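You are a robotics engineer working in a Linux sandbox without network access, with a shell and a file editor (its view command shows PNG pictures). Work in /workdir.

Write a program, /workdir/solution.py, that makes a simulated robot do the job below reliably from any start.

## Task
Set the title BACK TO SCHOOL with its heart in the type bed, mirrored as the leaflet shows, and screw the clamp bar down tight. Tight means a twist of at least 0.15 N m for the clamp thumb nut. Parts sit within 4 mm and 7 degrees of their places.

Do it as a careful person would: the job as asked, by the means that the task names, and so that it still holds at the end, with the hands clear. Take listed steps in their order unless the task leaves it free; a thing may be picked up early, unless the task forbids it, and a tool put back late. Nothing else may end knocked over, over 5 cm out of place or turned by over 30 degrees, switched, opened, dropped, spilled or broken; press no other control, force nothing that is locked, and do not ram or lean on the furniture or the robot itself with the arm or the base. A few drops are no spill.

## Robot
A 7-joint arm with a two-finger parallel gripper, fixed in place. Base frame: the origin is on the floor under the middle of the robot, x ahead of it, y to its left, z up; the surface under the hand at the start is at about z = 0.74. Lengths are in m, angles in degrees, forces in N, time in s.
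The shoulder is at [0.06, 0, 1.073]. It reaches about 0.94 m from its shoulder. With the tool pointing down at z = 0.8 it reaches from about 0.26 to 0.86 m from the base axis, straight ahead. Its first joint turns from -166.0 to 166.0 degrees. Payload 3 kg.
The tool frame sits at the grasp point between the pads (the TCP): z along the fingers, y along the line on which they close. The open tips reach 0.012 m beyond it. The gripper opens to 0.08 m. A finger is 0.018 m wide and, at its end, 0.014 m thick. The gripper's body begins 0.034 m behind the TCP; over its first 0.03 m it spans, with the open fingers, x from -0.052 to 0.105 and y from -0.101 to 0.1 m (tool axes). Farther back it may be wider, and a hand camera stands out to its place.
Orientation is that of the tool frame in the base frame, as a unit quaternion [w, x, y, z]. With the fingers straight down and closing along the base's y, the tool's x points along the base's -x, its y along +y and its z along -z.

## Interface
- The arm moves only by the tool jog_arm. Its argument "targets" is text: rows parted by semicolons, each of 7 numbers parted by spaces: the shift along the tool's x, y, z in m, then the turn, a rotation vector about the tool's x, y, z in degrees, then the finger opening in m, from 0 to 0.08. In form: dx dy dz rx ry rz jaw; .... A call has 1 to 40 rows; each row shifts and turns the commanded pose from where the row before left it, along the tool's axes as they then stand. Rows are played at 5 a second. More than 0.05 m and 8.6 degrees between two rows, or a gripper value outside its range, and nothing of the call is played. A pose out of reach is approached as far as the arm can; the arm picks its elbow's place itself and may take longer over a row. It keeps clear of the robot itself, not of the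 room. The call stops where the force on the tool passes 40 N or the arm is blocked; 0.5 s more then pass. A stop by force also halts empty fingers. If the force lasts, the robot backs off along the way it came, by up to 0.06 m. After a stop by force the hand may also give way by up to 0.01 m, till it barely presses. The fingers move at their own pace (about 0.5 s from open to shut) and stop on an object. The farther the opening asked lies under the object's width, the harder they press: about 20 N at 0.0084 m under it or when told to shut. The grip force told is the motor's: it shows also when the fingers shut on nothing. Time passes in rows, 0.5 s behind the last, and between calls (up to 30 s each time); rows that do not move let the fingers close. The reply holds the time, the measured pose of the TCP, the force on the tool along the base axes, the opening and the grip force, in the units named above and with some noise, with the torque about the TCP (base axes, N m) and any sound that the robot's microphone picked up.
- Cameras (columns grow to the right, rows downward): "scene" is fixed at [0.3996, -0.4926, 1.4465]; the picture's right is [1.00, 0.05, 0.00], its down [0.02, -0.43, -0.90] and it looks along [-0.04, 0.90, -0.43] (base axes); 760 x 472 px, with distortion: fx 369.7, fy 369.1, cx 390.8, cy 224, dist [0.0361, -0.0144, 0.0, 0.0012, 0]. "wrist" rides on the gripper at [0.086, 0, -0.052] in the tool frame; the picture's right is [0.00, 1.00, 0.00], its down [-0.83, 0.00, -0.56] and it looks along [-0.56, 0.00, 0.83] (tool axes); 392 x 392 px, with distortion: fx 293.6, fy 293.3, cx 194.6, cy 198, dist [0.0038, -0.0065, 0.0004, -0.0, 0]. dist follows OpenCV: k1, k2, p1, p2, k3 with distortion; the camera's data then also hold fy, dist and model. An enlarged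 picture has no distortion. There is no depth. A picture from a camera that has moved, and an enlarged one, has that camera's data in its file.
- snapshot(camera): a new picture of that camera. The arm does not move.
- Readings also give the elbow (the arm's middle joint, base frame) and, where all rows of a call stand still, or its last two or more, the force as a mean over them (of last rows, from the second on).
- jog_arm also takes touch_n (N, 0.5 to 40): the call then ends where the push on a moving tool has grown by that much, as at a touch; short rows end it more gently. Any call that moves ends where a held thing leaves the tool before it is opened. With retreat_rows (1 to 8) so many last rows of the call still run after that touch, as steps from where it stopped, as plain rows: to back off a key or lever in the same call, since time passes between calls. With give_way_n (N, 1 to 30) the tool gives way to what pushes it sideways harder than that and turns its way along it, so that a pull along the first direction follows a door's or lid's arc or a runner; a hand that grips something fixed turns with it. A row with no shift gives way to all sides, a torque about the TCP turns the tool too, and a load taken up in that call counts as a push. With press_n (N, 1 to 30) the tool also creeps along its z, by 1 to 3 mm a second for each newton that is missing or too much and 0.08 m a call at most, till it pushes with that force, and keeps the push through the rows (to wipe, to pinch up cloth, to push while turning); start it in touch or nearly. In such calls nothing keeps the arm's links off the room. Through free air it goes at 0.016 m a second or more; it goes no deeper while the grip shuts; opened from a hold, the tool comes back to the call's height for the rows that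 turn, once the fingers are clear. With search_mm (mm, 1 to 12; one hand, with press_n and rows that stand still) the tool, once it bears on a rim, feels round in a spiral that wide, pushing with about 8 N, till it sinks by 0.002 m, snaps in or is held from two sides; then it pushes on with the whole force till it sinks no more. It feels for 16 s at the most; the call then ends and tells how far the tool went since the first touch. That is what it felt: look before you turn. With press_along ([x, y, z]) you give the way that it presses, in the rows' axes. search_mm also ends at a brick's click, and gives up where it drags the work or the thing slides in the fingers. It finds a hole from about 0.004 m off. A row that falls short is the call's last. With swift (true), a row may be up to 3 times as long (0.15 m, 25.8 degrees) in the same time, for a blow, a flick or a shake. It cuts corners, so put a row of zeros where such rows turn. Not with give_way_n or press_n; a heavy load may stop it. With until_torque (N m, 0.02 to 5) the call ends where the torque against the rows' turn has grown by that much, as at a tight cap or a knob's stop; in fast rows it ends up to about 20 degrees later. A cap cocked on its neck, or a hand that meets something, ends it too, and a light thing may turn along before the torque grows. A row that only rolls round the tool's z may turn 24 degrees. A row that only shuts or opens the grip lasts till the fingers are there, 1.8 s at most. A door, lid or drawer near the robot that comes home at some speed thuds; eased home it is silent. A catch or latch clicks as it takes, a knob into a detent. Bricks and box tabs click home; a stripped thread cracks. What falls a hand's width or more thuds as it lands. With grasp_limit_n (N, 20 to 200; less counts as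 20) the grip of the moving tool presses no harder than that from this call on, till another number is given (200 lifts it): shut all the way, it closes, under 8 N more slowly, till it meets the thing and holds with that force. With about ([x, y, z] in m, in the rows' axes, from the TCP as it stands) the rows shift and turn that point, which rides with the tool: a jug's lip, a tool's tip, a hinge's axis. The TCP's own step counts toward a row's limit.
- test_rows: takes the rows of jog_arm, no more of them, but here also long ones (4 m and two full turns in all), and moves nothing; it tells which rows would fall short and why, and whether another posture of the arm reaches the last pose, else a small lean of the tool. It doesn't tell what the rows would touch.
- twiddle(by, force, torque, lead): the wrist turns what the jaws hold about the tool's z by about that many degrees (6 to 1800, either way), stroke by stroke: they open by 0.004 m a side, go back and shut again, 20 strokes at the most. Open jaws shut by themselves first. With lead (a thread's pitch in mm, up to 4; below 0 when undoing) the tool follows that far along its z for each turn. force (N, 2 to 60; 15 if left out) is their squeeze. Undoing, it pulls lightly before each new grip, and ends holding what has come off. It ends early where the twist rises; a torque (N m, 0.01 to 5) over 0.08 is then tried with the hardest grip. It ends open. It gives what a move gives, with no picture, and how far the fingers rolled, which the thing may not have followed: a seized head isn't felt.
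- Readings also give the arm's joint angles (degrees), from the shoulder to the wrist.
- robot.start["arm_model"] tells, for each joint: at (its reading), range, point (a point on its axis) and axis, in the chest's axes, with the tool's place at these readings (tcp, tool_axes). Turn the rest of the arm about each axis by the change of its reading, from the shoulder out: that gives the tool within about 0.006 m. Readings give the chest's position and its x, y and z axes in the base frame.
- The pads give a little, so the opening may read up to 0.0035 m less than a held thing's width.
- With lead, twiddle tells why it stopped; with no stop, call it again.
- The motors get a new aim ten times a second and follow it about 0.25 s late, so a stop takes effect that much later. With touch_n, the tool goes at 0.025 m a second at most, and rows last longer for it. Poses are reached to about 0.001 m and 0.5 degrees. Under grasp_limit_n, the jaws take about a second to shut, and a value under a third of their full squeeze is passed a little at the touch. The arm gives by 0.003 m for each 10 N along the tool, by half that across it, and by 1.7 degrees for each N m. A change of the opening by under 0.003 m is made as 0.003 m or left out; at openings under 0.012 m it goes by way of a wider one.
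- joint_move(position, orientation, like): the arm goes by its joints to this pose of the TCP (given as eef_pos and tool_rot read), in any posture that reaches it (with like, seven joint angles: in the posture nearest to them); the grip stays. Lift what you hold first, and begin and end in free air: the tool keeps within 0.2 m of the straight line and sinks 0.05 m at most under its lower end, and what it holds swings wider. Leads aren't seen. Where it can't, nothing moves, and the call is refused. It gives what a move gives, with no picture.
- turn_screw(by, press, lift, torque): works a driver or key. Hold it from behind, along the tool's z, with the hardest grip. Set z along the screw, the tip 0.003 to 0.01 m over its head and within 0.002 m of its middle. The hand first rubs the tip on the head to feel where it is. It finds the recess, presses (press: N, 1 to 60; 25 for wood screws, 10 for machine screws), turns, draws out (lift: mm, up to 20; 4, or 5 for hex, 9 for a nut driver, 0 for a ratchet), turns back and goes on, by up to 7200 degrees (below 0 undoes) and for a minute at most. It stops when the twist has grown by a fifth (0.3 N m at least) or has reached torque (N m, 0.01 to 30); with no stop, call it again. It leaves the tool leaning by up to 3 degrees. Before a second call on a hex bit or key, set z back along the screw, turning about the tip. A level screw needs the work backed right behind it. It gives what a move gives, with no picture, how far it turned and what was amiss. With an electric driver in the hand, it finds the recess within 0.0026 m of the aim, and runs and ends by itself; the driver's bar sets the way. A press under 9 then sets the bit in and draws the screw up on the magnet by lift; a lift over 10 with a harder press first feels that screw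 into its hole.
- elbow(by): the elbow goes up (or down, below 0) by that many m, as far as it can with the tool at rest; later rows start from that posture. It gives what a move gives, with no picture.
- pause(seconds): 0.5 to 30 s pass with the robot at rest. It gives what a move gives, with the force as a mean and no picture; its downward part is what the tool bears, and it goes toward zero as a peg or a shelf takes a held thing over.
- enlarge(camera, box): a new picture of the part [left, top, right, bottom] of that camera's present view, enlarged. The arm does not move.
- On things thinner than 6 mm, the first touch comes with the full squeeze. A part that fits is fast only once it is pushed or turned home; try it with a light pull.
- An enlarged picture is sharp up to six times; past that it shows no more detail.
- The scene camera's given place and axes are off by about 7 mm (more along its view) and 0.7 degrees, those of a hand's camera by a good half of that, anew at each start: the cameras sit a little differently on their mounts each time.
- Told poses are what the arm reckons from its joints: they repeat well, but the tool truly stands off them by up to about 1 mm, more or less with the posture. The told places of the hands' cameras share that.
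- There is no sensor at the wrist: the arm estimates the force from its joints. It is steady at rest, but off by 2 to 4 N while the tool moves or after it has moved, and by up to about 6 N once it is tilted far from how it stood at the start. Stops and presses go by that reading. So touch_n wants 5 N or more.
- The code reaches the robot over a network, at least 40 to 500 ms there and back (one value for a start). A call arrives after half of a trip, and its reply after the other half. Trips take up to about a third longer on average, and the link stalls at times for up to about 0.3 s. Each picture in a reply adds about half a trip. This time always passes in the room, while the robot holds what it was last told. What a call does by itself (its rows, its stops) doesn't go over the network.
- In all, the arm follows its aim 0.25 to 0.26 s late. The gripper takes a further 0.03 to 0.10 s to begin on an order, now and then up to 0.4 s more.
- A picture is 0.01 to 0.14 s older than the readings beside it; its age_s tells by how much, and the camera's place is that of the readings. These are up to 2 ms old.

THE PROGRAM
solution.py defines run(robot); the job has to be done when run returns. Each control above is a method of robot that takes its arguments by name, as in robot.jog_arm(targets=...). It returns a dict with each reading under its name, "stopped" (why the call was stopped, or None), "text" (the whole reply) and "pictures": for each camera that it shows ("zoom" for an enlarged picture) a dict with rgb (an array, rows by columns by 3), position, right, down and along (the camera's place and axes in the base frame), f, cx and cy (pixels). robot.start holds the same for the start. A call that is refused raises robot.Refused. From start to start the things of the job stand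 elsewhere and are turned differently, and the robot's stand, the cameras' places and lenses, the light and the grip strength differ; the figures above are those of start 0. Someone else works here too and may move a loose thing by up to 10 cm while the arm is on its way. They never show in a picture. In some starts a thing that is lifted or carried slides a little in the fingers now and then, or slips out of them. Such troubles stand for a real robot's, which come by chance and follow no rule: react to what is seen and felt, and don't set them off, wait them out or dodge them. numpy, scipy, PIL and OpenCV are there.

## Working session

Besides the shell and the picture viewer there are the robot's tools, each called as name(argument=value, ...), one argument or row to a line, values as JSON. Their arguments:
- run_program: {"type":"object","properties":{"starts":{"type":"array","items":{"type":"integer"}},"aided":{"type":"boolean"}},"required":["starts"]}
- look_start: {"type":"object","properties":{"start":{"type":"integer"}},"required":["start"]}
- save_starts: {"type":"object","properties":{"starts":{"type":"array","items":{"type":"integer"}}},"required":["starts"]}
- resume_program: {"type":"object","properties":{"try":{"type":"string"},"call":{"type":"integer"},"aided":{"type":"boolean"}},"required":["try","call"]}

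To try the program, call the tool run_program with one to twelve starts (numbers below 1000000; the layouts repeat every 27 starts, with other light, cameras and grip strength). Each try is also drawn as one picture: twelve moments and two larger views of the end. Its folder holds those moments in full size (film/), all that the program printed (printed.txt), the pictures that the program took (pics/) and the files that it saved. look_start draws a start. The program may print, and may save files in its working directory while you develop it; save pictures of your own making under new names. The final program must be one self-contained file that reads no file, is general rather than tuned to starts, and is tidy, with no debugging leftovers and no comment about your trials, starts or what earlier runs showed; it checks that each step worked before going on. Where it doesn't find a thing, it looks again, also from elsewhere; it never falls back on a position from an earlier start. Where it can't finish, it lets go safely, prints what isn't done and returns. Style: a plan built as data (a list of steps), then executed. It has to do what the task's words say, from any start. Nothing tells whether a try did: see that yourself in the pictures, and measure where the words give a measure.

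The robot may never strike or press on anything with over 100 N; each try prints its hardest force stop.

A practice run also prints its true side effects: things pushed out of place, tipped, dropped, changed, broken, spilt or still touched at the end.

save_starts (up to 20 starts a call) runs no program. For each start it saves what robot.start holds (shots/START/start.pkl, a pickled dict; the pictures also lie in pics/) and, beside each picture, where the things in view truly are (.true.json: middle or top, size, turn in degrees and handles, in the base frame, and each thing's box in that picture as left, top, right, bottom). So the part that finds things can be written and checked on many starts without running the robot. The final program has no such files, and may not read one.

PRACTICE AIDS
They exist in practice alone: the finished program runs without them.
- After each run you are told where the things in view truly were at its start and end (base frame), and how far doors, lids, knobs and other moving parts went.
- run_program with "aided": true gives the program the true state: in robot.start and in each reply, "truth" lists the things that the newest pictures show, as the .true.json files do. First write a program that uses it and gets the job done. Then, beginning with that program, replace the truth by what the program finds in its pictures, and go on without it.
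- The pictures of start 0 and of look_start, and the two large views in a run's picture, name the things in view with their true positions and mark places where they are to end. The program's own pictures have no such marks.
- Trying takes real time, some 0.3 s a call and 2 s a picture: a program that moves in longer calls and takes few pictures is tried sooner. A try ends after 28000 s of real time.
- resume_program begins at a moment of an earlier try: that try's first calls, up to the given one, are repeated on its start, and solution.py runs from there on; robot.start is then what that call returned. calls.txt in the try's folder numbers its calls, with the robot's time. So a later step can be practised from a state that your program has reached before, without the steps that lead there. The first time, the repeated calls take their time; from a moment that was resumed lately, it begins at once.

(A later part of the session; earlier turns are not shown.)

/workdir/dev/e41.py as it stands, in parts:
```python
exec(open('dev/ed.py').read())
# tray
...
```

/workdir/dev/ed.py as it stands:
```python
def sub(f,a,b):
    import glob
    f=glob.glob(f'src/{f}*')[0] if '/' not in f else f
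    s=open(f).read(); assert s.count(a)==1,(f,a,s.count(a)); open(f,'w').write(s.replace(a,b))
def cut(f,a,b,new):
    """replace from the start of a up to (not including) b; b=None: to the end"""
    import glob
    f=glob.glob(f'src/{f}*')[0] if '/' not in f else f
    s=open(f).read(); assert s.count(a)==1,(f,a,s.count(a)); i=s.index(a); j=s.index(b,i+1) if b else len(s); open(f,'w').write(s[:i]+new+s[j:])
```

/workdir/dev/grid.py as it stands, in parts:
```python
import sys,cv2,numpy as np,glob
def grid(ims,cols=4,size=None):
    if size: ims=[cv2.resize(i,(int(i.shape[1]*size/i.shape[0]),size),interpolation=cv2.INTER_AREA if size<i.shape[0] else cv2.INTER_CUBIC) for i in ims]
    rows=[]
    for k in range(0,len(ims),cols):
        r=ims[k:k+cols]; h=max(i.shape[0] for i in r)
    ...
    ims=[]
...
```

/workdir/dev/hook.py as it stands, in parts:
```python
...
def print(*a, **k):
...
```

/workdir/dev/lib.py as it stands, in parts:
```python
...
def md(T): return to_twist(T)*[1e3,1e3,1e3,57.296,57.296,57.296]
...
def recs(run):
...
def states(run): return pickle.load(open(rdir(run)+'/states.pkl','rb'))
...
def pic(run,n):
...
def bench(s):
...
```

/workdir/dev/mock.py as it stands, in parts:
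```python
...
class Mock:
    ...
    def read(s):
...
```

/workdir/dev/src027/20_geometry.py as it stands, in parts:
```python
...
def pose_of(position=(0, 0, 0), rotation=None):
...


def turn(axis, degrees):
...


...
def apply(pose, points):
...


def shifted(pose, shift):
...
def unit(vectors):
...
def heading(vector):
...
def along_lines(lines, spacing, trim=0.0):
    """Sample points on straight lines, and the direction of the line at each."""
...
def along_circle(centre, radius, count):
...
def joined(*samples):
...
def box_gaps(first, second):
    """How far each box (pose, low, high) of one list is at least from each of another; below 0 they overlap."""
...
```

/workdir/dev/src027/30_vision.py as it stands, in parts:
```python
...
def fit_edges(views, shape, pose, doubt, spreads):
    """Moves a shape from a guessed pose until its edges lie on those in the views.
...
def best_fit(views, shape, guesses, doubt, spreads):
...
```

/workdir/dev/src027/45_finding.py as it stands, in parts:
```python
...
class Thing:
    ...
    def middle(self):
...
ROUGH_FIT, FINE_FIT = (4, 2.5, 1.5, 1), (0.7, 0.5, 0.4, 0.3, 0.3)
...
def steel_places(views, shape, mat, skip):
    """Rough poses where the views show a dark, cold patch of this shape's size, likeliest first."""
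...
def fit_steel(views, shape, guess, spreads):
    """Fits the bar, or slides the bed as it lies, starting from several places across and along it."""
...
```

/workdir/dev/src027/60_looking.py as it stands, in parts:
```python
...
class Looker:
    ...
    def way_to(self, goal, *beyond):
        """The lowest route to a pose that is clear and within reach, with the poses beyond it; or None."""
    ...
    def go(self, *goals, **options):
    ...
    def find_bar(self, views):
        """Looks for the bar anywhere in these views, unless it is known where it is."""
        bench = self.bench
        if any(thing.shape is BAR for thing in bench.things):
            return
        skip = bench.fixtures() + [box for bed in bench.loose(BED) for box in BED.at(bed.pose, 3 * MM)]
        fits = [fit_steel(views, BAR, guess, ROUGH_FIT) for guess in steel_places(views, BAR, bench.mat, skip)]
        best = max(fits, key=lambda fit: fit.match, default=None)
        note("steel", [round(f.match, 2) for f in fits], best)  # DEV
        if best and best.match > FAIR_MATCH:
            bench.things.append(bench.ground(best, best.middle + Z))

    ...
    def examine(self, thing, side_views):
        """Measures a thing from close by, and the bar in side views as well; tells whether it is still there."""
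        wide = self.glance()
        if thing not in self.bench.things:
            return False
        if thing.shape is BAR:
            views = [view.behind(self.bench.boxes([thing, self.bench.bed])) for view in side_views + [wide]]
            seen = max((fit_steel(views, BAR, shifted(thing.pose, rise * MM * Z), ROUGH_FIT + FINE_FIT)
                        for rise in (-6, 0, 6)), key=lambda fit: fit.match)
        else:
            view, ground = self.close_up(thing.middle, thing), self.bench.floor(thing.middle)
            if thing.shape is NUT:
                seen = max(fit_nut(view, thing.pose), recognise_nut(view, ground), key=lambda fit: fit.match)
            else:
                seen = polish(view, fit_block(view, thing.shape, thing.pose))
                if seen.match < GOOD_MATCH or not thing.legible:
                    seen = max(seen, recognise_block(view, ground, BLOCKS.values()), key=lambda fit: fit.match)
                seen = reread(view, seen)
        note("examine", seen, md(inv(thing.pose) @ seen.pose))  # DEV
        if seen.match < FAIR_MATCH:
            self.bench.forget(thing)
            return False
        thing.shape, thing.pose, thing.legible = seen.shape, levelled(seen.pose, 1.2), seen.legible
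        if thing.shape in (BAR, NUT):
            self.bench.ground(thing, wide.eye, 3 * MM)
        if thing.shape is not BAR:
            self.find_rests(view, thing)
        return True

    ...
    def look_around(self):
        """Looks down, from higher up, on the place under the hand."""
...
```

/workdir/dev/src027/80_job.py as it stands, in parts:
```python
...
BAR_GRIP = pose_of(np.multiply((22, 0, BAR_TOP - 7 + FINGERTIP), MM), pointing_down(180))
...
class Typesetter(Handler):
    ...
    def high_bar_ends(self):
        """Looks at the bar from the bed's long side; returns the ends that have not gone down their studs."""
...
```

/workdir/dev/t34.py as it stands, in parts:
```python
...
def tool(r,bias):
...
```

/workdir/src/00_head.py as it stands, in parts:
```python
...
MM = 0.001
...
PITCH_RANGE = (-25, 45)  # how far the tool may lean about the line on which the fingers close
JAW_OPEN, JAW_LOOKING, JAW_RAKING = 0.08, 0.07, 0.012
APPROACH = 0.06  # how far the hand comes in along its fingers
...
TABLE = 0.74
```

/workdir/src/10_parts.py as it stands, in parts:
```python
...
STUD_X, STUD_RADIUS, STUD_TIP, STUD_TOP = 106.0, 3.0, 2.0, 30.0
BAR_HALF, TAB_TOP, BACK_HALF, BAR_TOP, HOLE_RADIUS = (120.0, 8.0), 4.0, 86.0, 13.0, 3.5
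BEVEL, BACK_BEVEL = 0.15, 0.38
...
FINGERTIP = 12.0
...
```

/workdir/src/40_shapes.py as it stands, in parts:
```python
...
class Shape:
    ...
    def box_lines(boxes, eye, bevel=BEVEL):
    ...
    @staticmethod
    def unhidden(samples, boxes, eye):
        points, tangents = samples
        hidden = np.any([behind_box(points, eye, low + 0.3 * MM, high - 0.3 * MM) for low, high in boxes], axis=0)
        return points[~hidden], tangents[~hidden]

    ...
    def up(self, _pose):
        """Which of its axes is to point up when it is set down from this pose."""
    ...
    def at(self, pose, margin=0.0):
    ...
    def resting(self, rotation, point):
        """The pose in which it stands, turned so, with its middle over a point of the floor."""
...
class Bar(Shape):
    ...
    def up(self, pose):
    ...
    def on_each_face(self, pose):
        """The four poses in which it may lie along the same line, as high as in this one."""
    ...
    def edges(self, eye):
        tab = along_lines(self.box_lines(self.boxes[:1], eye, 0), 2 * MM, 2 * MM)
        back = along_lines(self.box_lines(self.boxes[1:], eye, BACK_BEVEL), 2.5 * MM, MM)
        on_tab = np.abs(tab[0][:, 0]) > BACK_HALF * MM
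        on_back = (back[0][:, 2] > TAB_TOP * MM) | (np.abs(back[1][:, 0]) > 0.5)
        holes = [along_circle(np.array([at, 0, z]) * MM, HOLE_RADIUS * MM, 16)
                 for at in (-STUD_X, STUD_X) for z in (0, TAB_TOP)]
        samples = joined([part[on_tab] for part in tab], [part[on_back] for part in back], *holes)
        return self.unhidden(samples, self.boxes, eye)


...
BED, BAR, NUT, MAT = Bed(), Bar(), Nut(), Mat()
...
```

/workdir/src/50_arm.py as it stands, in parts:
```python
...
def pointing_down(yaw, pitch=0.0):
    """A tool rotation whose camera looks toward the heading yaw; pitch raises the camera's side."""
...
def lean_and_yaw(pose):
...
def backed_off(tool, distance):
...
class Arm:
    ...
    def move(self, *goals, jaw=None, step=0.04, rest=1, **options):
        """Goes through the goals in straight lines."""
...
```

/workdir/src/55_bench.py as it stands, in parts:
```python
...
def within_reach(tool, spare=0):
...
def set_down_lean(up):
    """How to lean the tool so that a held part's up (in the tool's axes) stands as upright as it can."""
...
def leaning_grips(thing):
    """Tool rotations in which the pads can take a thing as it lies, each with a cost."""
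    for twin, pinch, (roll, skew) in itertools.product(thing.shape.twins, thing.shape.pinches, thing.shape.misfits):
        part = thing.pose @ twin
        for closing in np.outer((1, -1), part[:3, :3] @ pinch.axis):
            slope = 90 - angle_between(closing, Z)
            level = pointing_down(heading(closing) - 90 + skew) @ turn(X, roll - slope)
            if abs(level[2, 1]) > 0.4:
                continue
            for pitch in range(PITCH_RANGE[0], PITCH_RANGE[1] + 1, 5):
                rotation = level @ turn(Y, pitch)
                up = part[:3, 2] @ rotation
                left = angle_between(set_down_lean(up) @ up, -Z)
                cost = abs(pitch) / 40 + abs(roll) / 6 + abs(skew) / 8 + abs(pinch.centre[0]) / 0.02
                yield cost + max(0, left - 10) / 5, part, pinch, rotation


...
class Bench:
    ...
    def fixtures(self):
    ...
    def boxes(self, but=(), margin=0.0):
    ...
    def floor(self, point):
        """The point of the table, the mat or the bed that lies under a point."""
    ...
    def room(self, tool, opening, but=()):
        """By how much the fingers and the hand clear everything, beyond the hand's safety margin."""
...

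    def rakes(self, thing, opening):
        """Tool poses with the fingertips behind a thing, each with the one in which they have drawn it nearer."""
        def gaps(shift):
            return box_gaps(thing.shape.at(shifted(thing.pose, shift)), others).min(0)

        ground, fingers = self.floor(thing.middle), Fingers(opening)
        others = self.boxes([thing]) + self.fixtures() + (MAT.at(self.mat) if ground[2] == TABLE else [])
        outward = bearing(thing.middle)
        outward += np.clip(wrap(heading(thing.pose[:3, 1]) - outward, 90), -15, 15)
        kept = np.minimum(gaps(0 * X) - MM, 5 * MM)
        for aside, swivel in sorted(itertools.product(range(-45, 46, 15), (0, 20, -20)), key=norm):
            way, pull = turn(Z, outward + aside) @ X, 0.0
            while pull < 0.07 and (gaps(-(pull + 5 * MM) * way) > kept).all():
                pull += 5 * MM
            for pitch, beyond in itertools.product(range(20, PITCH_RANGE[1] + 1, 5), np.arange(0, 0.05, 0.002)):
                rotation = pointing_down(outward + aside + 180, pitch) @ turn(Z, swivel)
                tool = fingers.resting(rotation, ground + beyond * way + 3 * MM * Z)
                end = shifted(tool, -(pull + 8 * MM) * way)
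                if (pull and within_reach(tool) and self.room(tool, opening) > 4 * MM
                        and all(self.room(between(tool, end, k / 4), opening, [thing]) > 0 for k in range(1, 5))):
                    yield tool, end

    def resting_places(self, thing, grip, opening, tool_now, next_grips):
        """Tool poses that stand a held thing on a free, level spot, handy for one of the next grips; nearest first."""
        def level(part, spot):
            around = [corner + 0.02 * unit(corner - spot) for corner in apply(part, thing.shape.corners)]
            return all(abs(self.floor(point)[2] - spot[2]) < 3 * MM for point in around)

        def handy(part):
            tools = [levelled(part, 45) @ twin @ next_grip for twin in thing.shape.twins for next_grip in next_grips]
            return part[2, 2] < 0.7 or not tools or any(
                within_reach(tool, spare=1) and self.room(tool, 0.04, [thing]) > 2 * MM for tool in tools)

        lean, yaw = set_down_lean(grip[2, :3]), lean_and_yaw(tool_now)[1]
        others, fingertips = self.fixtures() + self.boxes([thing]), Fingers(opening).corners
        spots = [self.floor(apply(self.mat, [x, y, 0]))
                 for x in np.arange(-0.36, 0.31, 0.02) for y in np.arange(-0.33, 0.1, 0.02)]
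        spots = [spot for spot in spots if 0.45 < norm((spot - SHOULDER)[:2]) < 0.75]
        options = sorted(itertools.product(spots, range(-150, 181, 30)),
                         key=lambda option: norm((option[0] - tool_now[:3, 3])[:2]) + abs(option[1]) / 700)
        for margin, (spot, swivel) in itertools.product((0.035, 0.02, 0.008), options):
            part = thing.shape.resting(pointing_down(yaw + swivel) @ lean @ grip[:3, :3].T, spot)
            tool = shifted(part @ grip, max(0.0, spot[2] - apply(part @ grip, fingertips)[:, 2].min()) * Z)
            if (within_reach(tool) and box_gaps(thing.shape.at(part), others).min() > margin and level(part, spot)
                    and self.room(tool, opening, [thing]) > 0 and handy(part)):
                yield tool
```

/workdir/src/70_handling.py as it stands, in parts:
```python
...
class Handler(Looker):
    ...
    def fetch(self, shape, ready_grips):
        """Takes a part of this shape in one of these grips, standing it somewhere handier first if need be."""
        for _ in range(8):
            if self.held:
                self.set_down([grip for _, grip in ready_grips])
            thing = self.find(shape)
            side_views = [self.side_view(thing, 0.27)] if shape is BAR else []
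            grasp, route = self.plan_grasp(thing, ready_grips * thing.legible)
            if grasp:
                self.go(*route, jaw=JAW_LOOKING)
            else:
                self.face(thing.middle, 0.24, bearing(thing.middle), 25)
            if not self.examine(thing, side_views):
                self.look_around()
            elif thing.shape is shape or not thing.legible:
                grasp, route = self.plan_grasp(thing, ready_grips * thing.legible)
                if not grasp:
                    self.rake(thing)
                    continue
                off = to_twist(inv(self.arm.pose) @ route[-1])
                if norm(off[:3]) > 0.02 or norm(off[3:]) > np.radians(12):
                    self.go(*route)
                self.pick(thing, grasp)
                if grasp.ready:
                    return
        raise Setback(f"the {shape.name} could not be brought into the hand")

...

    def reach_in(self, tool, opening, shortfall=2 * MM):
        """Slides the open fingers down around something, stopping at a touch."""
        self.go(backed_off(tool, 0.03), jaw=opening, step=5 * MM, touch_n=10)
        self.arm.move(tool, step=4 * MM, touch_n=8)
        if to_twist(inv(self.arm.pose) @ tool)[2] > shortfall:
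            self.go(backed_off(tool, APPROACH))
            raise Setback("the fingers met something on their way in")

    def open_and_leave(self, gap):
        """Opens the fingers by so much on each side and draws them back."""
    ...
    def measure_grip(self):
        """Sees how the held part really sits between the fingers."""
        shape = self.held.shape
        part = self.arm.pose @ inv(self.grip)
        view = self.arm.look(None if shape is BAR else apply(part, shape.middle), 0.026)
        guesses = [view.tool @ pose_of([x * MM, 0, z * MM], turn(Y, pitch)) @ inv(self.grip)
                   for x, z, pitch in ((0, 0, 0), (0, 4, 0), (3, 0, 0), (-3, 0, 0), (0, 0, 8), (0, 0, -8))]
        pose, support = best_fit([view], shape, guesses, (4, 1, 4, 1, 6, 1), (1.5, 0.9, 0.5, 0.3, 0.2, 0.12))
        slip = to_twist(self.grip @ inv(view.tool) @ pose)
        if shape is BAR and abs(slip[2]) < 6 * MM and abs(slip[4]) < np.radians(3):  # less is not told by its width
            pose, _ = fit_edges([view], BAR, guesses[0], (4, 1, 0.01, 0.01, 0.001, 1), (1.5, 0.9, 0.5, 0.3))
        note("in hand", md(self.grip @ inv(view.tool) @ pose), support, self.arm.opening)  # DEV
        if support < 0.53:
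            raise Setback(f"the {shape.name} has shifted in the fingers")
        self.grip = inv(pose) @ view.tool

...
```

View /workdir/v/a.png

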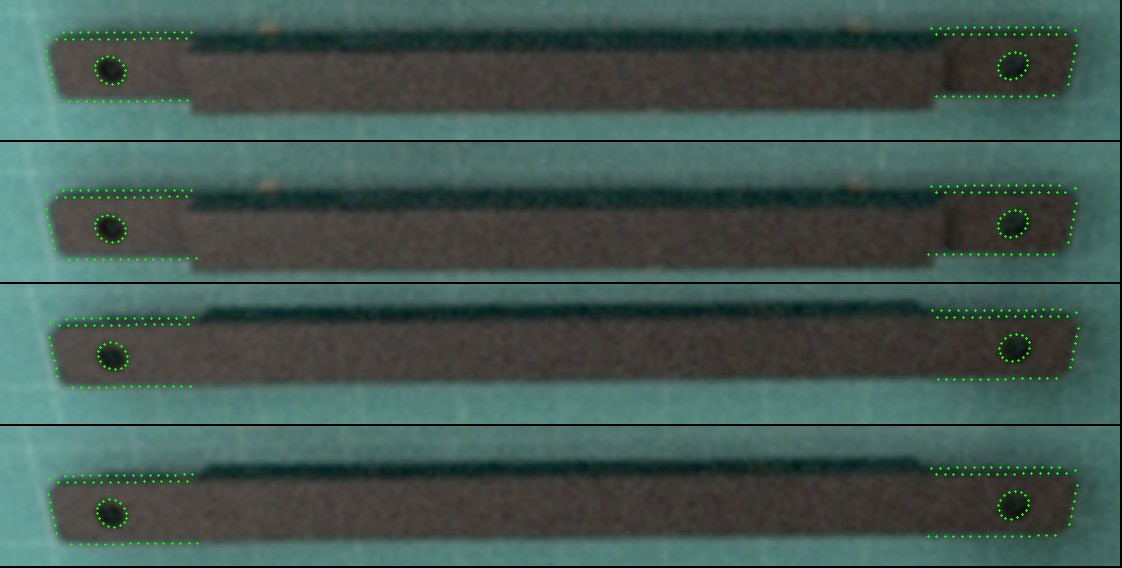

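```bash
cd /workdir
cat > dev/e42.py <<'EOF'
exec(open('dev/ed.py').read())
sub('40','''    def unhidden(samples, boxes, eye):''','''    def unhidden(samples, boxes, eye, skin=2 * BEVEL * MM):''')
sub('40','low + 0.3 * MM, high - 0.3 * MM) for low','low + skin, high - skin) for low')
sub('40','return self.unhidden(samples, self.boxes, eye)','return self.unhidden(samples, self.boxes, eye, (BACK_BEVEL + 0.05) * MM)')
EOF
python3 dev/e42.py; sed -i 's/\[:4\]:/[:3]:/' dev/t46.py; (timeout 570 python3 dev/t46.py '027*' > v/o1.txt &  timeout 570 python3 dev/t46.py '026*' > v/o2.txt; wait); cat v/o1.txt v/o2.txt | tr -d "'" | cut -c10-
```

```text
189 414 (0, 0.752) [0.84 z752.1, 0.54 z752.7, 0.65 z752.2, 0.60 z752.4] 16s
189 429 (0, 0.752) [0.83 z753.2, 0.53 z754.9, 0.70 z753.3, 0.52 z755.9] 15s
189 447 (0, 0.746) [0.73 z746.8, 0.46 z749.7, 0.60 z745.8, 0.50 z749.4] 16s
190 431 (0, 0.759) [0.80 z757.9, 0.50 z750.3, 0.72 z756.1, 0.50 z755.6] 16s
191 412 (0, 0.759) [0.83 z760.3, 0.49 z759.0, 0.71 z759.0, 0.54 z760.3] 15s
194 453 (0, 0.759) [0.83 z760.2, 0.52 z754.8, 0.68 z758.3, 0.54 z760.0] 15s
194 483 (0, 0.746) [0.78 z748.0, 0.49 z749.1, 0.61 z748.7, 0.53 z744.9] 15s
194 513 (0, 0.746) [0.78 z748.1, 0.51 z749.5, 0.63 z748.8, 0.54 z745.0] 15s
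195 408 (0, 0.759) [0.82 z758.8, 0.50 z756.5, 0.71 z757.0, 0.49 z754.8] 15s
195 424 (180, 0.752) [0.64 z752.4, 0.51 z755.2, 0.78 z751.7, 0.47 z754.5] 15s
195 436 (180, 0.752) [0.68 z752.2, 0.50 z755.3, 0.82 z751.8, 0.49 z748.1] 16s
196 417 (0, 0.759) [0.82 z759.6, 0.50 z758.2, 0.68 z757.4, 0.51 z753.4] 15s
197 388 (0, 0.759) [0.84 z759.6, 0.53 z760.8, 0.69 z760.3, 0.50 z760.3] 15s
198 401 (0, 0.752) [0.79 z751.7, 0.49 z753.5, 0.66 z751.7, 0.51 z754.5] 16s
198 418 (0, 0.746) [0.74 z745.4, 0.49 z747.7, 0.58 z735.8, 0.44 z748.2] 15s
205 438 (0, 0.759) [0.83 z759.2, 0.49 z758.8, 0.66 z759.2, 0.51 z759.2] 15s
206 405 (2, 0.756) [0.80 z757.3, 0.46 z760.3, 0.68 z757.6, 0.51 z759.4] 15s
209 418 (0, 0.759) [0.85 z760.8, 0.53 z760.0, 0.68 z759.3, 0.54 z760.6] 15s
212 425 (0, 0.752) [0.84 z752.5, 0.51 z753.9, 0.68 z752.2, 0.52 z752.4] 15s
165 374 (0, 0.752) [0.83 z751.8, 0.48 z753.5, 0.67 z751.6, 0.51 z751.9] 15s
166 366 (0, 0.759) [0.84 z759.3, 0.51 z758.9, 0.68 z759.5, 0.50 z750.5] 16s
167 433 (0, 0.759) [0.84 z758.8, 0.47 z751.8, 0.70 z757.0, 0.53 z758.3] 15s
172 426 (0, 0.759) [0.83 z759.9, 0.48 z759.6, 0.68 z759.7, 0.51 z759.7] 15s
173 414 (0, 0.752) [0.76 z752.0, 0.58 z754.0, 0.67 z752.0, 0.61 z754.4] 16s
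173 429 (0, 0.752) [0.84 z751.8, 0.53 z750.5, 0.73 z751.6, 0.59 z753.8] 15s
173 447 (0, 0.752) [0.82 z750.8, 0.54 z750.9, 0.67 z751.5, 0.55 z750.9] 15s
175 382 (0, 0.759) [0.80 z758.7, 0.51 z759.0, 0.67 z758.9, 0.54 z759.8] 16s
176 381 (0, 0.752) [0.83 z752.1, 0.55 z751.6, 0.71 z751.4, 0.55 z753.3] 15s
176 398 (0, 0.752) [0.85 z752.2, 0.54 z751.7, 0.70 z752.0, 0.51 z753.6] 15s
177 413 (0, 0.759) [0.81 z760.7, 0.50 z754.8, 0.71 z759.4, 0.52 z759.7] 15s
178 424 (0, 0.759) [0.83 z758.9, 0.52 z757.1, 0.71 z756.7, 0.51 z752.0] 16s
180 380 (0, 0.752) [0.83 z750.7, 0.54 z752.2, 0.68 z750.4, 0.54 z751.3] 15s
180 397 (0, 0.752) [0.83 z750.7, 0.50 z750.4, 0.66 z748.8, 0.49 z752.8] 15s
181 403 (0, 0.752) [0.83 z752.8, 0.51 z755.4, 0.68 z752.9, 0.50 z755.4] 15s
186 451 (0, 0.752) [0.80 z751.9, 0.64 z753.8, 0.68 z751.8, 0.57 z767.9] 16s
186 468 (0, 0.746) [0.75 z746.8, 0.48 z750.1, 0.58 z745.3, 0.53 z749.4] 16s
```

```bash
cd /workdir && cat > dev/t48.py <<'EOF'
exec(open('dev/lib.py').read())
import re
np.set_printoptions(precision=1)
for d in sorted(glob.glob('runs/%s/notes.txt'%sys.argv[1])):
    run=d.split('/')[1]; R=recs(run); S=states(run)
    if 19 not in S: continue
    txt=open(d).read()
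    for m in re.finditer(r'#(\d+) in hand \[(.*?)\] (\S+)',txt):
        k=int(m[1])
        if not S[18]['call']<k<=S[19]['call']: continue
        view=pic(run,k); grip=BAR_GRIP
        guesses=[view.tool@pose_of([x*MM,0,z*MM],turn(Y,p))@inv(grip) for x,z,p in ((0,0,0),(0,4,0),(3,0,0),(-3,0,0),(0,0,8),(0,0,-8))]
        pose,s=best_fit([view],BAR,guesses,(4,1,4,1,6,1),(1.5,.9,.5,.3,.2,.12))
        p2,s2=fit_edges([view],BAR,guesses[0],(4,1,.01,.01,.001,1),(1.5,.9,.5,.3))
        tr=[t for t in R[k][2].get('truth',[]) if 'bar' in t['name']]
        print(run[-3:],k,'old',np.array(m[2].split(),float),m[3][:4],'free',md(grip@inv(view.tool)@pose),'%.2f'%s,'fix',md(grip@inv(view.tool)@p2)[[0,1,5]],'%.2f'%s2,'true',tr and (apply(grip@inv(view.tool),tr[0]['centre'])-BAR.middle)*1000,flush=True)
EOF
python3 dev/t48.py '02[67]*' | sed 's/  */ /g'
cat > dev/t49.py <<'EOF'
exec(open('dev/lib.py').read())
import re
np.set_printoptions(precision=1)
for d in sorted(glob.glob('runs/%s/notes.txt'%sys.argv[1])):
    run=d.split('/')[1]; S=states(run)
    if 20 not in S: continue
    m=list(re.finditer(r'#(\d+) bar \[(.*?)\] (\S+)',open(d).read()))[-1]; k=int(m[1])
    j=Typesetter.__new__(Typesetter); j.bench=b=bench(S[20]); j.set={'bar':[t for t in b.things if t.shape is BAR][0]}; it=iter((k-1,k)); j.look=lambda *a: pic(run,next(it))
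    def note(*a): print(run[-3:],'old',np.array(m[2].split(),float),m[3][:4],'new',a[1],'%.2f'%a[2])
    j.high_bar_ends()
EOF
python3 dev/t49.py '02[67]*' | sed 's/  */ /g'
```

```text
165 383 old [-1.1 0.1 0. 0. -0. -0. ] 0.88 free [-0.9 -0.1 0.4 -0.4 -0.3 0.1] 0.86 fix [-1.1 -0. 0.1] 0.87 true [-0.8 -0.7 0.5]
166 375 old [ 0.4 -0. 0. -0. -0. 0.2] 0.86 free [-0.5 0. 2.5 -0.2 1.3 0.2] 0.85 fix [-0.5 0. 0.2] 0.85 true [-1.2 1. 0.2]
167 442 old [-0.3 -0.1 0. -0. -0. 0. ] 0.77 free [-0.7 0. 1.6 -0.2 0.4 -0. ] 0.87 fix [-0.8 -0. -0. ] 0.86 true [-0.8 -0.5 0.2]
172 435 old [ 0.3 -0.2 0. -0. -0. -0.1] 0.82 free [ 1.1 0.2 0.3 1. -1.9 -0.1] 0.83 fix [ 0.2 0.1 -0.2] 0.82 true [1.8 0.9 0.2]
173 456 old [ 0. -0. -0. -0. 0. 0.] 0.88 free [-0.3 0.1 -1.8 0.1 -0.6 -0.1] 0.86 fix [-0.2 -0.2 0.1] 0.86 true [ 0.1 0.1 -1.1]
175 391 old [ 2.7 1.3 2.2 0. -6.9 -0.3] 0.77 free [ 5.6 0. 0.2 -0.1 -3.3 0.6] 0.80 fix [-0.2 -0. 0.1] 0.84 true [0.2 1.1 0.3]
176 407 old [-0.3 0.1 0. 0. -0. 0. ] 0.84 free [-0.5 0. -0.1 0.1 -0.5 0. ] 0.84 fix [-0.7 0. 0.1] 0.86 true [-1.1 0.2 -0.2]
177 422 old [-1.9 0.3 -0. 0. 0. 0.1] 0.88 free [-1.4 -0.2 -1.1 -0.3 -0.1 0.3] 0.87 fix [-1.3 -0.2 0.4] 0.88 true [-1.7 0. -1.5]
178 433 old [-0.5 0.1 0. 0. -0. 0. ] 0.85 free [-0.8 -0.2 0.8 -0.5 0. 0.1] 0.86 fix [-0.9 -0. 0.1] 0.87 true [-1.4 0. 0.4]
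180 406 old [ 0. -0. 0. 0. -0. 0.] 0.88 free [-1.5 0.3 -2.6 1.5 -1.7 -0. ] 0.85 fix [-1.8 -0.3 0.2] 0.84 true [-1.5 -0.3 -0.6]
181 412 old [-0.1 0.1 0. 0. -0. -0. ] 0.85 free [-0.6 0.3 -0.6 1.1 -1.1 -0.1] 0.84 fix [-0.6 0. -0. ] 0.85 true [-0.1 0.1 0.4]
186 477 old [ 0.2 0.3 0. 0. -0. -0.1] 0.88 free [ 0.1 -0. 0.2 -0.2 0.3 0.1] 0.86 fix [ 0.1 -0. 0.1] 0.87 true [-1.1 -0.6 0.2]
189 456 old [-0.6 -0.3 0. -0. -0. 0.3] 0.84 free [ 0.1 0.2 -3.4 1.2 -4.3 0.3] 0.84 fix [-1.4 -0.3 0.3] 0.71 true [-0.3 -0.4 -2.5]
190 440 old [-0.4 0.3 0. 0. -0. 0. ] 0.78 free [-0.3 -0. 1.2 0.4 -0.4 0.1] 0.83 fix [-0.9 -0. 0.2] 0.82 true [-0.7 -0.9 -0.2]
191 421 old [ 2.9 0.5 -0.3 -0. -10.7 0.1] 0.78 free [-0.8 0. -0.3 -0. -0.3 -0. ] 0.84 fix [-0.8 0.1 -0. ] 0.85 true [-0.7 0.6 0.5]
194 462 old [ 0.7 -0.3 10. -0.1 -1.8 0.2] 0.76 free [-0.7 -0.1 0.6 -1.1 0.2 -0.2] 0.87 fix [-0.7 0.1 -0.3] 0.88 true [-0.8 -0.3 0.4]
194 492 old [ 1.7 0.2 8.5 -0.1 -3.1 0. ] 0.74 free [ 0.2 -0.1 -1.2 -0.3 -2.2 0.2] 0.87 fix [-0.7 0. 0.1] 0.83 true [ 0.3 -0.2 -1.4]
194 522 old [ 2.5 0.3 4.9 -0. -4.9 -0.1] 0.77 free [-0.1 -0.5 2.6 -1. 1.4 0.3] 0.87 fix [-0. -0. 0.1] 0.88 true [-0. -0.6 -0.6]
196 426 old [-0.5 0.2 -0. 0. 0. -0.2] 0.81 free [-0.9 0. 0.4 0.1 -0.1 -0.1] 0.84 fix [-1.1 0. -0.1] 0.85 true [-1.4 -0.5 0.3]
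197 397 old [-0.2 0.1 0. 0. -0. -0.1] 0.80 free [-0. -0. 0.3 0.1 0. 0. ] 0.85 fix [-0.2 -0. 0. ] 0.86 true [-0.4 -0.7 -0.3]
198 427 old [-1. 0.5 0. -0. -0. -0. ] 0.81 free [-0.8 0.3 0.2 1.1 -1.5 0.2] 0.82 fix [-1.1 0. 0.2] 0.82 true [ 0.2 -0.2 0.5]
205 447 old [-0.2 -0. 0. -0. -0. 0. ] 0.87 free [-0.5 -0.2 1. -0.8 0.6 0.1] 0.85 fix [-0.4 -0.1 0.1] 0.86 true [-0.1 0.1 -0. ]
206 415 old [-0.9 0.2 0. 0. -0. -0.1] 0.87 free [-0.3 -0. -0.5 -0.2 0.1 -0. ] 0.86 fix [-0.4 -0. -0. ] 0.87 true [ 0.5 -0.5 -1. ]
209 427 old [ 0. 0. 0. 0. -0. -0.] 0.86 free [-1. 0.2 -0.7 1.2 0.2 -0. ] 0.86 fix [-1.1 -0.1 0.1] 0.86 true [-0.2 0.1 -0.9]
212 434 old [ 0.1 0.3 0. -0. -0. -0.1] 0.85 free [-0.2 0.3 0.1 1.4 -1.2 0.1] 0.85 fix [-0.7 -0. 0.1] 0.85 true [-0.2 -0.4 0.6]
165 old [-0.1 -0.1 1.3 -0.1 -0.2 0.8] 0.79 new [-0.4 0. 0.9 -0.4 -0.5 1.4] 0.80
166 old [-0.3 0.2 1.4 -0.3 0.4 0.7] 0.81 new [-0.9 0.5 0.5 -0.9 -0.1 1.6] 0.82
167 old [ 0.4 0.5 0.7 0.4 -0.2 1.7] 0.77 new [ 0.6 0.8 1.1 0.6 -0.3 1.4] 0.80
172 old [-0.8 1.3 0.3 -0.8 -0.3 0.9] 0.75 new [-0.8 1.3 0.3 -0.8 -0.3 0.9] 0.77
173 old [ 0.5 -0.7 1.9 0.5 -0.5 -0.2] 0.82 new [ 0.3 -0.7 1.6 0.3 -0.7 0.1] 0.83
175 old [ 0.3 0.1 -0. 0.3 0.4 1.8] 0.82 new [ 1.1 -0.5 1.2 1. 1. 0.4] 0.83
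176 old [-0.1 -0.7 1.1 -0.1 0.7 0.4] 0.81 new [-0.3 -0.7 0.7 -0.3 0.4 0.9] 0.82
177 old [-0.8 0.3 1.1 -0.8 0.8 0.7] 0.76 new [-0.9 0.3 1. -0.9 0.6 1.1] 0.79
178 old [ 0.8 -0.2 0.3 0.8 -0.6 1. ] 0.83 new [ 0.9 -0.4 0.5 0.9 -0.5 0.9] 0.82
180 old [ 1. 0.1 1.1 0.9 -1.2 0.6] 0.83 new [ 0.9 0. 1.1 0.9 -1.3 0.8] 0.82
181 old [ 0.5 -0.9 2.2 0.5 -0.1 -0.2] 0.82 new [-0.1 -0.6 1.2 -0.1 -0.5 0.7] 0.82
186 old [ 0.2 -0.1 0.8 0.2 -1.1 1.2] 0.87 new [-0. -0.3 0.4 -0. -0.8 1.7] 0.86
189 old [-0.3 -0.4 0.8 -0.3 -0.8 1.1] 0.81 new [-0.5 -0.6 0.4 -0.5 -0.6 1.4] 0.83
190 old [-0.2 -0.6 1.2 -0.2 0.6 1.1] 0.83 new [-0.1 -0.7 1.3 -0.1 0.6 1. ] 0.83
191 old [-0.6 -0.8 1.4 -0.6 0. 0.9] 0.80 new [-0.7 -0.9 1.2 -0.7 -0.1 1.1] 0.81
194 old [0.4 0.1 1.2 0.4 1.2 0.9] 0.78 new [0.4 0.2 1.3 0.4 1.2 1. ] 0.80
196 old [-0.1 -0.8 0.7 -0.1 -0.1 0.8] 0.81 new [ 0.1 -1.1 1. 0.1 -0. 0.6] 0.82
197 old [ 0.1 -0.3 0.6 0.1 -0.6 1.4] 0.83 new [ 0.4 -0.6 1.1 0.4 -0.4 0.9] 0.83
198 old [ 0. -1.1 2. 0. 0.6 -0.1] 0.79 new [-0.4 -0.7 1.1 -0.4 0.2 0.7] 0.81
205 old [ 0.6 -0.1 0.8 0.6 -1.3 0.7] 0.83 new [ 0.7 -0.3 1. 0.7 -1.3 0.5] 0.82
206 old [-0.1 -0.3 0.7 -0.1 -0.1 1.3] 0.82 new [ 0.1 -0.6 1. 0.1 -0. 1. ] 0.83
209 old [-0.4 -0.4 1.2 -0.4 0.4 0.2] 0.82 new [-0.6 -0.4 1. -0.6 0.2 0.5] 0.83
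212 old [-0.3 -0.5 0.7 -0.3 0. 1.2] 0.84 new [-0.1 -0.7 0.8 -0.1 0.1 1. ] 0.84
```

```bash
cd /workdir && cat > dev/e43.py <<'EOF'
exec(open('dev/ed.py').read())
cut('70','''        pose, support = best_fit([view], shape, guesses, (4, 1, 4, 1, 6, 1)''','''        note("in hand"''','''        spreads = (1.5, 0.9, 0.5, 0.3, 0.2, 0.12)
        pose, support = best_fit([view], shape, guesses, (4, 1, 4, 1, 6, 1), spreads)
        if shape is BAR:  # seen from above it tells little of its height, so a slip has to show clearly
            unslipped = fit_edges([view], BAR, guesses[0], (4, 1, 0.01, 0.01, 0.001, 1), spreads)
            if unslipped[1] > support - 0.03:
                pose, support = unslipped
''')
sub('60','''        fits = [fit_steel(views, BAR, guess, ROUGH_FIT) for guess in steel_places(views, BAR, bench.mat, skip)]
''','''        fits = [fit_steel(views, BAR, guess, ROUGH_FIT)
                for place in steel_places(views, BAR, bench.mat, skip) for guess in BAR.on_each_face(place)]
''')
sub('60','''            seen = max((fit_steel(views, BAR, shifted(thing.pose, rise * MM * Z), ROUGH_FIT + FINE_FIT)
                        for rise in (-6, 0, 6)), key=lambda fit: fit.match)
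''','''            seen = max((fit_steel(views, BAR, shifted(guess, rise * MM * Z), ROUGH_FIT + FINE_FIT)
                        for guess in BAR.on_each_face(thing.pose) for rise in (-6, 0, 6)), key=lambda fit: fit.match)
''')
sub('55','''                up = part[:3, 2] @ rotation
''','''                up = part[:3, :3] @ thing.shape.up(part) @ rotation
''')
sub('55','''        lean, yaw = set_down_lean(grip[2, :3]), lean_and_yaw(tool_now)[1]
''','''        lean, yaw = set_down_lean(thing.shape.up(tool_now @ inv(grip)) @ grip[:3, :3]), lean_and_yaw(tool_now)[1]
''')
sub('55','''        others = self.boxes([thing]) + self.fixtures() + (MAT.at(self.mat) if ground[2] == TABLE else [])
        outward = bearing''','''        others = self.in_the_way(thing)
        outward = bearing''')
sub('55','''    def rakes(self, thing, opening):''','''    def in_the_way(self, thing):
        """The boxes that a thing may run into when it is pushed along the floor."""
        step_up = MAT.at(self.mat) if self.floor(thing.middle)[2] == TABLE else []
        return self.boxes([thing]) + self.fixtures() + step_up

    def rolls(self, bar, opening):
        """Paths of the tool on which one pad lifts the bar over an edge, a quarter turn toward lying upright."""
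        ground = self.floor(bar.middle)
        width, height = np.multiply((2 * BAR_HALF[1], BAR_TOP), MM)[::1 if BAR.up(bar.pose)[2] else -1]
        touch = height - 4 * MM
        stations = ((-5 * MM, touch), (3 * MM, touch), (1.8 * width, np.hypot(width, touch)))
        for side, facing_way in itertools.product((90, -90), repeat=2):
            ahead = heading(bar.pose[:3, 0]) + side
            way = turn(Z, ahead) @ X
            first = ground + (opening - width) / 2 * way + (FINGERTIP - 1) * MM * Z
            path = [pose_of(first + push * way + rise * Z, pointing_down(ahead + facing_way))
                    for push, rise in stations]
            swept = [box for k in range(4) for box in BAR.at(shifted(bar.pose, 0.011 * k * way))]
            if (way @ bar.pose[:3, 2] < 0.5 and bar.middle[2] < ground[2] + height / 2 + 3 * MM
                    and box_gaps(swept, self.in_the_way(bar)).min() > 0
                    and all(within_reach(tool) and self.room(tool, opening, [bar]) > MM for tool in path)):
                yield path

    def rakes(self, thing, opening):''')
sub('00','''JAW_OPEN, JAW_LOOKING, JAW_RAKING = 0.08, 0.07, 0.012''','''JAW_OPEN, JAW_LOOKING, JAW_ROLLING, JAW_RAKING = 0.08, 0.07, 0.034, 0.012''')
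sub('70','''                self.look_around()
            elif thing.shape is shape or not thing.legible:''','''                self.look_around()
            elif shape is BAR and thing.pose[2, 2] < 0.7 and self.roll_over(thing):
                continue
            elif thing.shape is shape or not thing.legible:''')
sub('70','''    def reach_in(self, tool''','''    def roll_over(self, bar):
        """Tips a bar that lies on its side or back on to its next face; tells whether there was room for that."""
        for path in self.bench.rolls(bar, JAW_ROLLING):
            route = self.way_to(backed_off(path[0], APPROACH), *path)
            if route:
                self.go(*route)
                self.reach_in(path[0], JAW_ROLLING)
                self.arm.move(*path[1:], step=2 * MM, touch_n=14)
                note("roll", md(path[0]), md(inv(path[-1]) @ self.arm.pose), self.arm.reading["ft_force"])  # DEV
                way = unit((path[1] - path[0])[:3, 3])
                rolled = turn(np.cross(Z, way), 90) @ bar.pose[:3, :3]
                bar.pose = BAR.resting(rolled, self.bench.floor(bar.middle + 0.024 * way))
                self.open_and_leave(0)
                return True
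        return False

    def reach_in(self, tool''')
EOF
python3 dev/e43.py
cat > dev/t50.py <<'EOF'
exec(open('dev/lib.py').read())
import re
np.set_printoptions(precision=2)
for d in sorted(glob.glob('runs/027*/notes.txt'))[:7]:
    run=d.split('/')[1]; R=recs(run); S=states(run)
    if 19 not in S: continue
    txt=open(d).read()
    k=[int(m[1]) for m in re.finditer(r'#(\d+) in hand',txt) if S[18]['call']<int(m[1])<=S[19]['call']][-1]
    view=pic(run,k); out=[]
    for off in (0,-30,-12,-6,6,12,30):
        grip=pose_of(off*MM*X)@BAR_GRIP
        guesses=[view.tool@pose_of([x*MM,0,z*MM],turn(Y,p))@inv(grip) for x,z,p in ((0,0,0),(0,4,0),(3,0,0),(-3,0,0),(0,0,8),(0,0,-8))]
        pose,s=best_fit([view],BAR,guesses,(4,1,4,1,6,1),(1.5,.9,.5,.3,.2,.12)); e=md(BAR_GRIP@inv(view.tool)@pose); out.append('%.2f(%.0f,%.0f,%.0f)'%(s,e[0],e[2],e[4]))
    print(run[-3:],*out)
    b=bench(S[18]); ks=[k for k,r in R.items() if r[0]=='enlarge']
    m=re.search(r'#(\d+) examine bar@\[(.*?)\] yaw (\S+)',txt); k=int(m[1]); k2=[q for q in ks if q<=k and R[q][1]['box'][2]-R[q][1]['box'][0]>380][-2:]
    T=pose_of(np.array(m[2].split(),float)*MM-6.5*MM*Z,turn(Z,float(m[3]))); views=[pic(run,q) for q in k2]
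    print('    lying',['%.2f'%max(fit_steel(views,BAR,g,ROUGH_FIT+FINE_FIT).match for g in BAR.on_each_face(T@pose_of(np.array([x,y,0])*MM))[::2]) for x,y in ((20,0),(-40,0),(80,0),(30,16),(0,16))],flush=True)
EOF
python3 dev/t50.py
```

```text
189 0.84(0,-3,-4) 0.76(30,1,-7) 0.77(11,-2,-4) 0.81(4,-3,-4) 0.84(0,-3,-4) 0.75(-8,-4,-4) 0.68(-25,-6,-8)
    lying ['0.71', '0.65', '0.57', '0.36', '0.84']
190 0.83(-0,1,-0) 0.80(30,1,-1) 0.79(11,1,-1) 0.77(7,1,-1) 0.83(-0,1,-0) 0.73(-7,1,-1) 0.65(-25,-1,-5)
    lying ['0.69', '0.67', '0.58', '0.45', '0.47']
191 0.84(-1,-0,-0) 0.76(33,4,-5) 0.77(13,1,-3) 0.77(8,1,-3) 0.84(-1,-0,-0) 0.69(-8,1,-6) 0.67(-25,-0,-4)
    lying ['0.69', '0.65', '0.57', '0.44', '0.48']
194 0.87(-0,3,1) 0.81(32,3,-4) 0.77(14,2,-5) 0.87(-0,3,1) 0.87(-0,3,1) 0.71(-4,0,-7) 0.71(-31,-3,-5)
    lying ['0.70', '0.69', '0.61', '0.48', '0.51']
196 0.84(-1,0,-0) 0.80(27,1,-0) 0.79(9,0,-0) 0.80(2,0,-0) 0.84(-1,0,-0) 0.71(-9,0,-0) 0.66(-32,-2,-5)
    lying ['0.71', '0.60', '0.61', '0.44', '0.55']
197 0.85(-0,0,0) 0.82(27,0,0) 0.79(9,0,-0) 0.83(3,0,-0) 0.84(-0,0,-1) 0.72(-7,0,-0) 0.66(-31,-3,-5)
    lying ['0.69', '0.68', '0.60', '0.41', '0.46']
```

```bash
cd /workdir && cat > dev/e44.py <<'EOF'
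exec(open('dev/ed.py').read())
cut('40','''        tab = along_lines(self.box_lines(self.boxes[:1], eye, 0)''','''        return self.unhidden(samples, self.boxes, eye, (BACK''','''        """The long edges of its back are sampled thinly, since they tell nothing of where it lies lengthwise."""
        points, tangents = along_lines(self.box_lines(self.boxes[:1], eye, 0), 2 * MM, 2 * MM)
        on_tab = np.abs(points[:, 0]) > BACK_HALF * MM
        back = self.box_lines(self.boxes[1:], eye, BACK_BEVEL)
        sides = along_lines([(a, b) for a, b in back if b[0] > a[0]], 6 * MM, MM)
        steps = along_lines([(a, b) for a, b in back if b[0] == a[0] and b[2] > TAB_TOP * MM], 1.5 * MM, MM)
        holes = [along_circle(np.array([at, 0, z]) * MM, HOLE_RADIUS * MM, 24)
                 for at in (-STUD_X, STUD_X) for z in (0, TAB_TOP)]
        samples = joined((points[on_tab], tangents[on_tab]), sides, steps, *holes)
''')
EOF
python3 dev/e44.py; (python3 dev/t50.py > v/o1.txt; python3 dev/t48.py '02[67]*' | sed 's/  */ /g; s/old.*free/free/' >> v/o1.txt ) & timeout 570 python3 dev/t46.py '027*' | tr -d "'" | cut -c10- > v/o2.txt; wait; cat v/o1.txt v/o2.txt
```

```text
189 0.81(0,-3,-4) 0.78(33,2,-7) 0.71(11,-3,-4) 0.79(0,-3,-4) 0.81(0,-3,-4) 0.64(-8,-4,-4) 0.60(-28,-6,-7)
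    lying ['0.61', '0.53', '0.52', '0.36', '0.80']
190 0.80(-0,1,-0) 0.81(27,1,-1) 0.72(18,1,-1) 0.68(7,2,-0) 0.81(-0,1,-1) 0.60(-8,1,-0) 0.57(-25,-0,-5)
    lying ['0.58', '0.57', '0.48', '0.39', '0.43']
191 0.86(-1,-1,-1) 0.78(27,4,-5) 0.69(18,1,-3) 0.74(6,2,-7) 0.86(-1,-1,-1) 0.60(-10,1,-8) 0.59(-22,-1,-6)
    lying ['0.60', '0.54', '0.49', '0.40', '0.47']
194 0.86(-0,3,1) 0.83(32,3,-5) 0.70(14,2,-6) 0.86(-0,1,0) 0.86(-0,0,0) 0.65(-10,-1,-8) 0.60(-30,-2,-7)
    lying ['0.58', '0.59', '0.53', '0.44', '0.50']
196 0.82(-1,1,0) 0.81(27,1,-0) 0.71(12,0,-0) 0.76(2,0,-1) 0.82(-1,1,0) 0.60(-7,0,-0) 0.58(-32,-2,-5)
    lying ['0.61', '0.51', '0.53', '0.43', '0.45']
197 0.82(-0,-0,-1) 0.81(27,0,-0) 0.72(9,0,-0) 0.81(-0,1,1) 0.81(-0,-0,-1) 0.56(-7,0,0) 0.55(-31,-2,-5)
    lying ['0.59', '0.57', '0.52', '0.39', '0.42']
165 383 free [-0.9 -0.1 0.5 -0.2 -0.1 0.1] 0.87 fix [-1.1 -0. 0.1] 0.87 true [-0.8 -0.7 0.5]
166 375 free [-0.5 -0. 2.5 -0.5 1.3 0.2] 0.83 fix [-0.5 -0. 0.2] 0.85 true [-1.2 1. 0.2]
167 442 free [-0.6 0. 1.2 -0.1 0.1 -0. ] 0.86 fix [-0.7 -0. -0. ] 0.87 true [-0.8 -0.5 0.2]
172 435 free [ 1.2 0.2 0.2 0.9 -2.1 -0.1] 0.82 fix [ 0.2 0.1 -0.2] 0.81 true [1.8 0.9 0.2]
173 456 free [-0.3 0. -1.9 -0. -0.6 -0. ] 0.86 fix [-0.2 -0.2 0.1] 0.87 true [ 0.1 0.1 -1.1]
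175 391 free [ 0. -0.4 2.9 -0.7 1. 0.3] 0.81 fix [-0.2 -0. 0.1] 0.84 true [0.2 1.1 0.3]
176 407 free [-0.5 0. 0.2 0.1 -0.3 0.1] 0.83 fix [-0.7 -0. 0.1] 0.85 true [-1.1 0.2 -0.2]
177 422 free [-1.5 -0.2 -0.8 -0.1 0.1 0.3] 0.87 fix [-1.3 -0.2 0.3] 0.88 true [-1.7 0. -1.5]
178 433 free [-0.8 -0.1 0.9 -0.3 0.1 0.1] 0.86 fix [-0.9 -0. 0.1] 0.87 true [-1.4 0. 0.4]
180 406 free [-1.4 0.2 -2.7 1.2 -1.9 0. ] 0.87 fix [-1.7 -0.2 0.2] 0.86 true [-1.5 -0.3 -0.6]
181 412 free [-0.5 0.2 -0.8 0.8 -1.3 -0.1] 0.82 fix [-0.7 0. -0. ] 0.85 true [-0.1 0.1 0.4]
186 477 free [ 0. -0. 0.3 -0.2 0.5 0.1] 0.85 fix [0.1 0. 0.1] 0.87 true [-1.1 -0.6 0.2]
189 456 free [ 0.2 0.2 -3.3 1.2 -4.4 0.3] 0.81 fix [-1.4 -0.3 0.3] 0.72 true [-0.3 -0.4 -2.5]
190 440 free [-0.4 -0.1 1.1 0.2 -0.3 0.1] 0.80 fix [-0.9 -0. 0.1] 0.81 true [-0.7 -0.9 -0.2]
191 421 free [-0.7 0. -0.5 0.1 -0.5 -0. ] 0.86 fix [-0.7 0. -0. ] 0.86 true [-0.7 0.6 0.5]
194 462 free [-0.7 -0. 0.6 -0.9 0.3 -0.2] 0.86 fix [-0.6 0.2 -0.3] 0.88 true [-0.8 -0.3 0.4]
194 492 free [-0.1 -0.4 1.4 -0.8 -0.5 0.4] 0.87 fix [-0.7 0. 0.1] 0.83 true [ 0.3 -0.2 -1.4]
194 522 free [-0.2 -0.4 2.6 -0.8 1.5 0.3] 0.86 fix [-0. -0. 0.1] 0.88 true [-0. -0.6 -0.6]
196 426 free [-1. 0. 0.7 0. 0.2 -0.1] 0.82 fix [-1.1 0. -0.1] 0.85 true [-1.4 -0.5 0.3]
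197 397 free [-0.3 -0. -0.1 -0.2 -0.6 -0. ] 0.82 fix [-0.2 -0. 0. ] 0.84 true [-0.4 -0.7 -0.3]
198 427 free [-0.7 0.2 0.3 1. -1.5 0.3] 0.81 fix [-1.1 0. 0.2] 0.83 true [ 0.2 -0.2 0.5]
205 447 free [-0.5 -0.1 0.8 -0.4 0.5 0. ] 0.86 fix [-0.4 -0.1 0.1] 0.87 true [-0.1 0.1 -0. ]
206 415 free [-0.4 -0. -0.6 -0.2 0.2 -0. ] 0.84 fix [-0.4 -0. -0. ] 0.87 true [ 0.5 -0.5 -1. ]
209 427 free [-1.1 0.1 -0.4 1. 0.6 0. ] 0.85 fix [-1. -0.1 0.1] 0.87 true [-0.2 0.1 -0.9]
212 434 free [-0.3 0.3 0.2 1.2 -1.2 0.1] 0.85 fix [-0.6 -0. 0.1] 0.84 true [-0.2 -0.4 0.6]
189 414 (0, 0.752) [0.80 z752.1, 0.51 z751.3, 0.55 z752.6, 0.57 z751.8] 17s
189 429 (0, 0.752) [0.79 z753.0, 0.54 z753.9, 0.62 z751.1, 0.51 z751.9] 16s
189 447 (0, 0.746) [0.73 z746.7, 0.44 z749.0, 0.62 z737.5, 0.49 z748.7] 16s
190 431 (0, 0.759) [0.77 z758.5, 0.50 z748.3, 0.70 z755.0, 0.50 z757.1] 16s
191 412 (0, 0.759) [0.81 z760.1, 0.48 z759.8, 0.70 z750.5, 0.51 z760.6] 16s
194 453 (0, 0.759) [0.80 z760.2, 0.50 z755.7, 0.72 z750.6, 0.52 z760.6] 15s
194 483 (0, 0.746) [0.78 z747.4, 0.45 z748.4, 0.66 z737.7, 0.52 z739.0] 16s
194 513 (0, 0.746) [0.78 z747.5, 0.46 z748.4, 0.63 z737.7, 0.52 z739.4] 16s
195 408 (0, 0.759) [0.79 z759.0, 0.52 z759.5, 0.68 z755.5, 0.50 z750.0] 17s
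195 424 (180, 0.752) [0.62 z760.8, 0.53 z762.3, 0.79 z751.7, 0.46 z761.5] 16s
195 436 (180, 0.752) [0.64 z760.9, 0.49 z752.8, 0.80 z751.8, 0.50 z752.2] 17s
196 417 (0, 0.759) [0.79 z759.7, 0.49 z759.7, 0.67 z750.4, 0.49 z754.9] 17s
197 388 (0, 0.759) [0.82 z759.4, 0.52 z761.3, 0.70 z750.0, 0.50 z754.8] 14s
198 401 (0, 0.752) [0.75 z751.8, 0.46 z753.0, 0.60 z749.0, 0.50 z754.4] 14s
198 418 (0, 0.746) [0.75 z745.3, 0.45 z747.3, 0.67 z735.8, 0.43 z744.0] 14s
205 438 (0, 0.759) [0.82 z759.2, 0.48 z753.8, 0.70 z750.0, 0.50 z759.4] 14s
206 405 (2, 0.756) [0.75 z756.7, 0.46 z755.1, 0.62 z747.1, 0.47 z759.1] 14s
209 418 (0, 0.759) [0.83 z760.5, 0.50 z759.8, 0.74 z750.9, 0.52 z760.4] 13s
212 425 (0, 0.752) [0.83 z752.5, 0.53 z751.5, 0.65 z749.5, 0.53 z752.5] 13s
```

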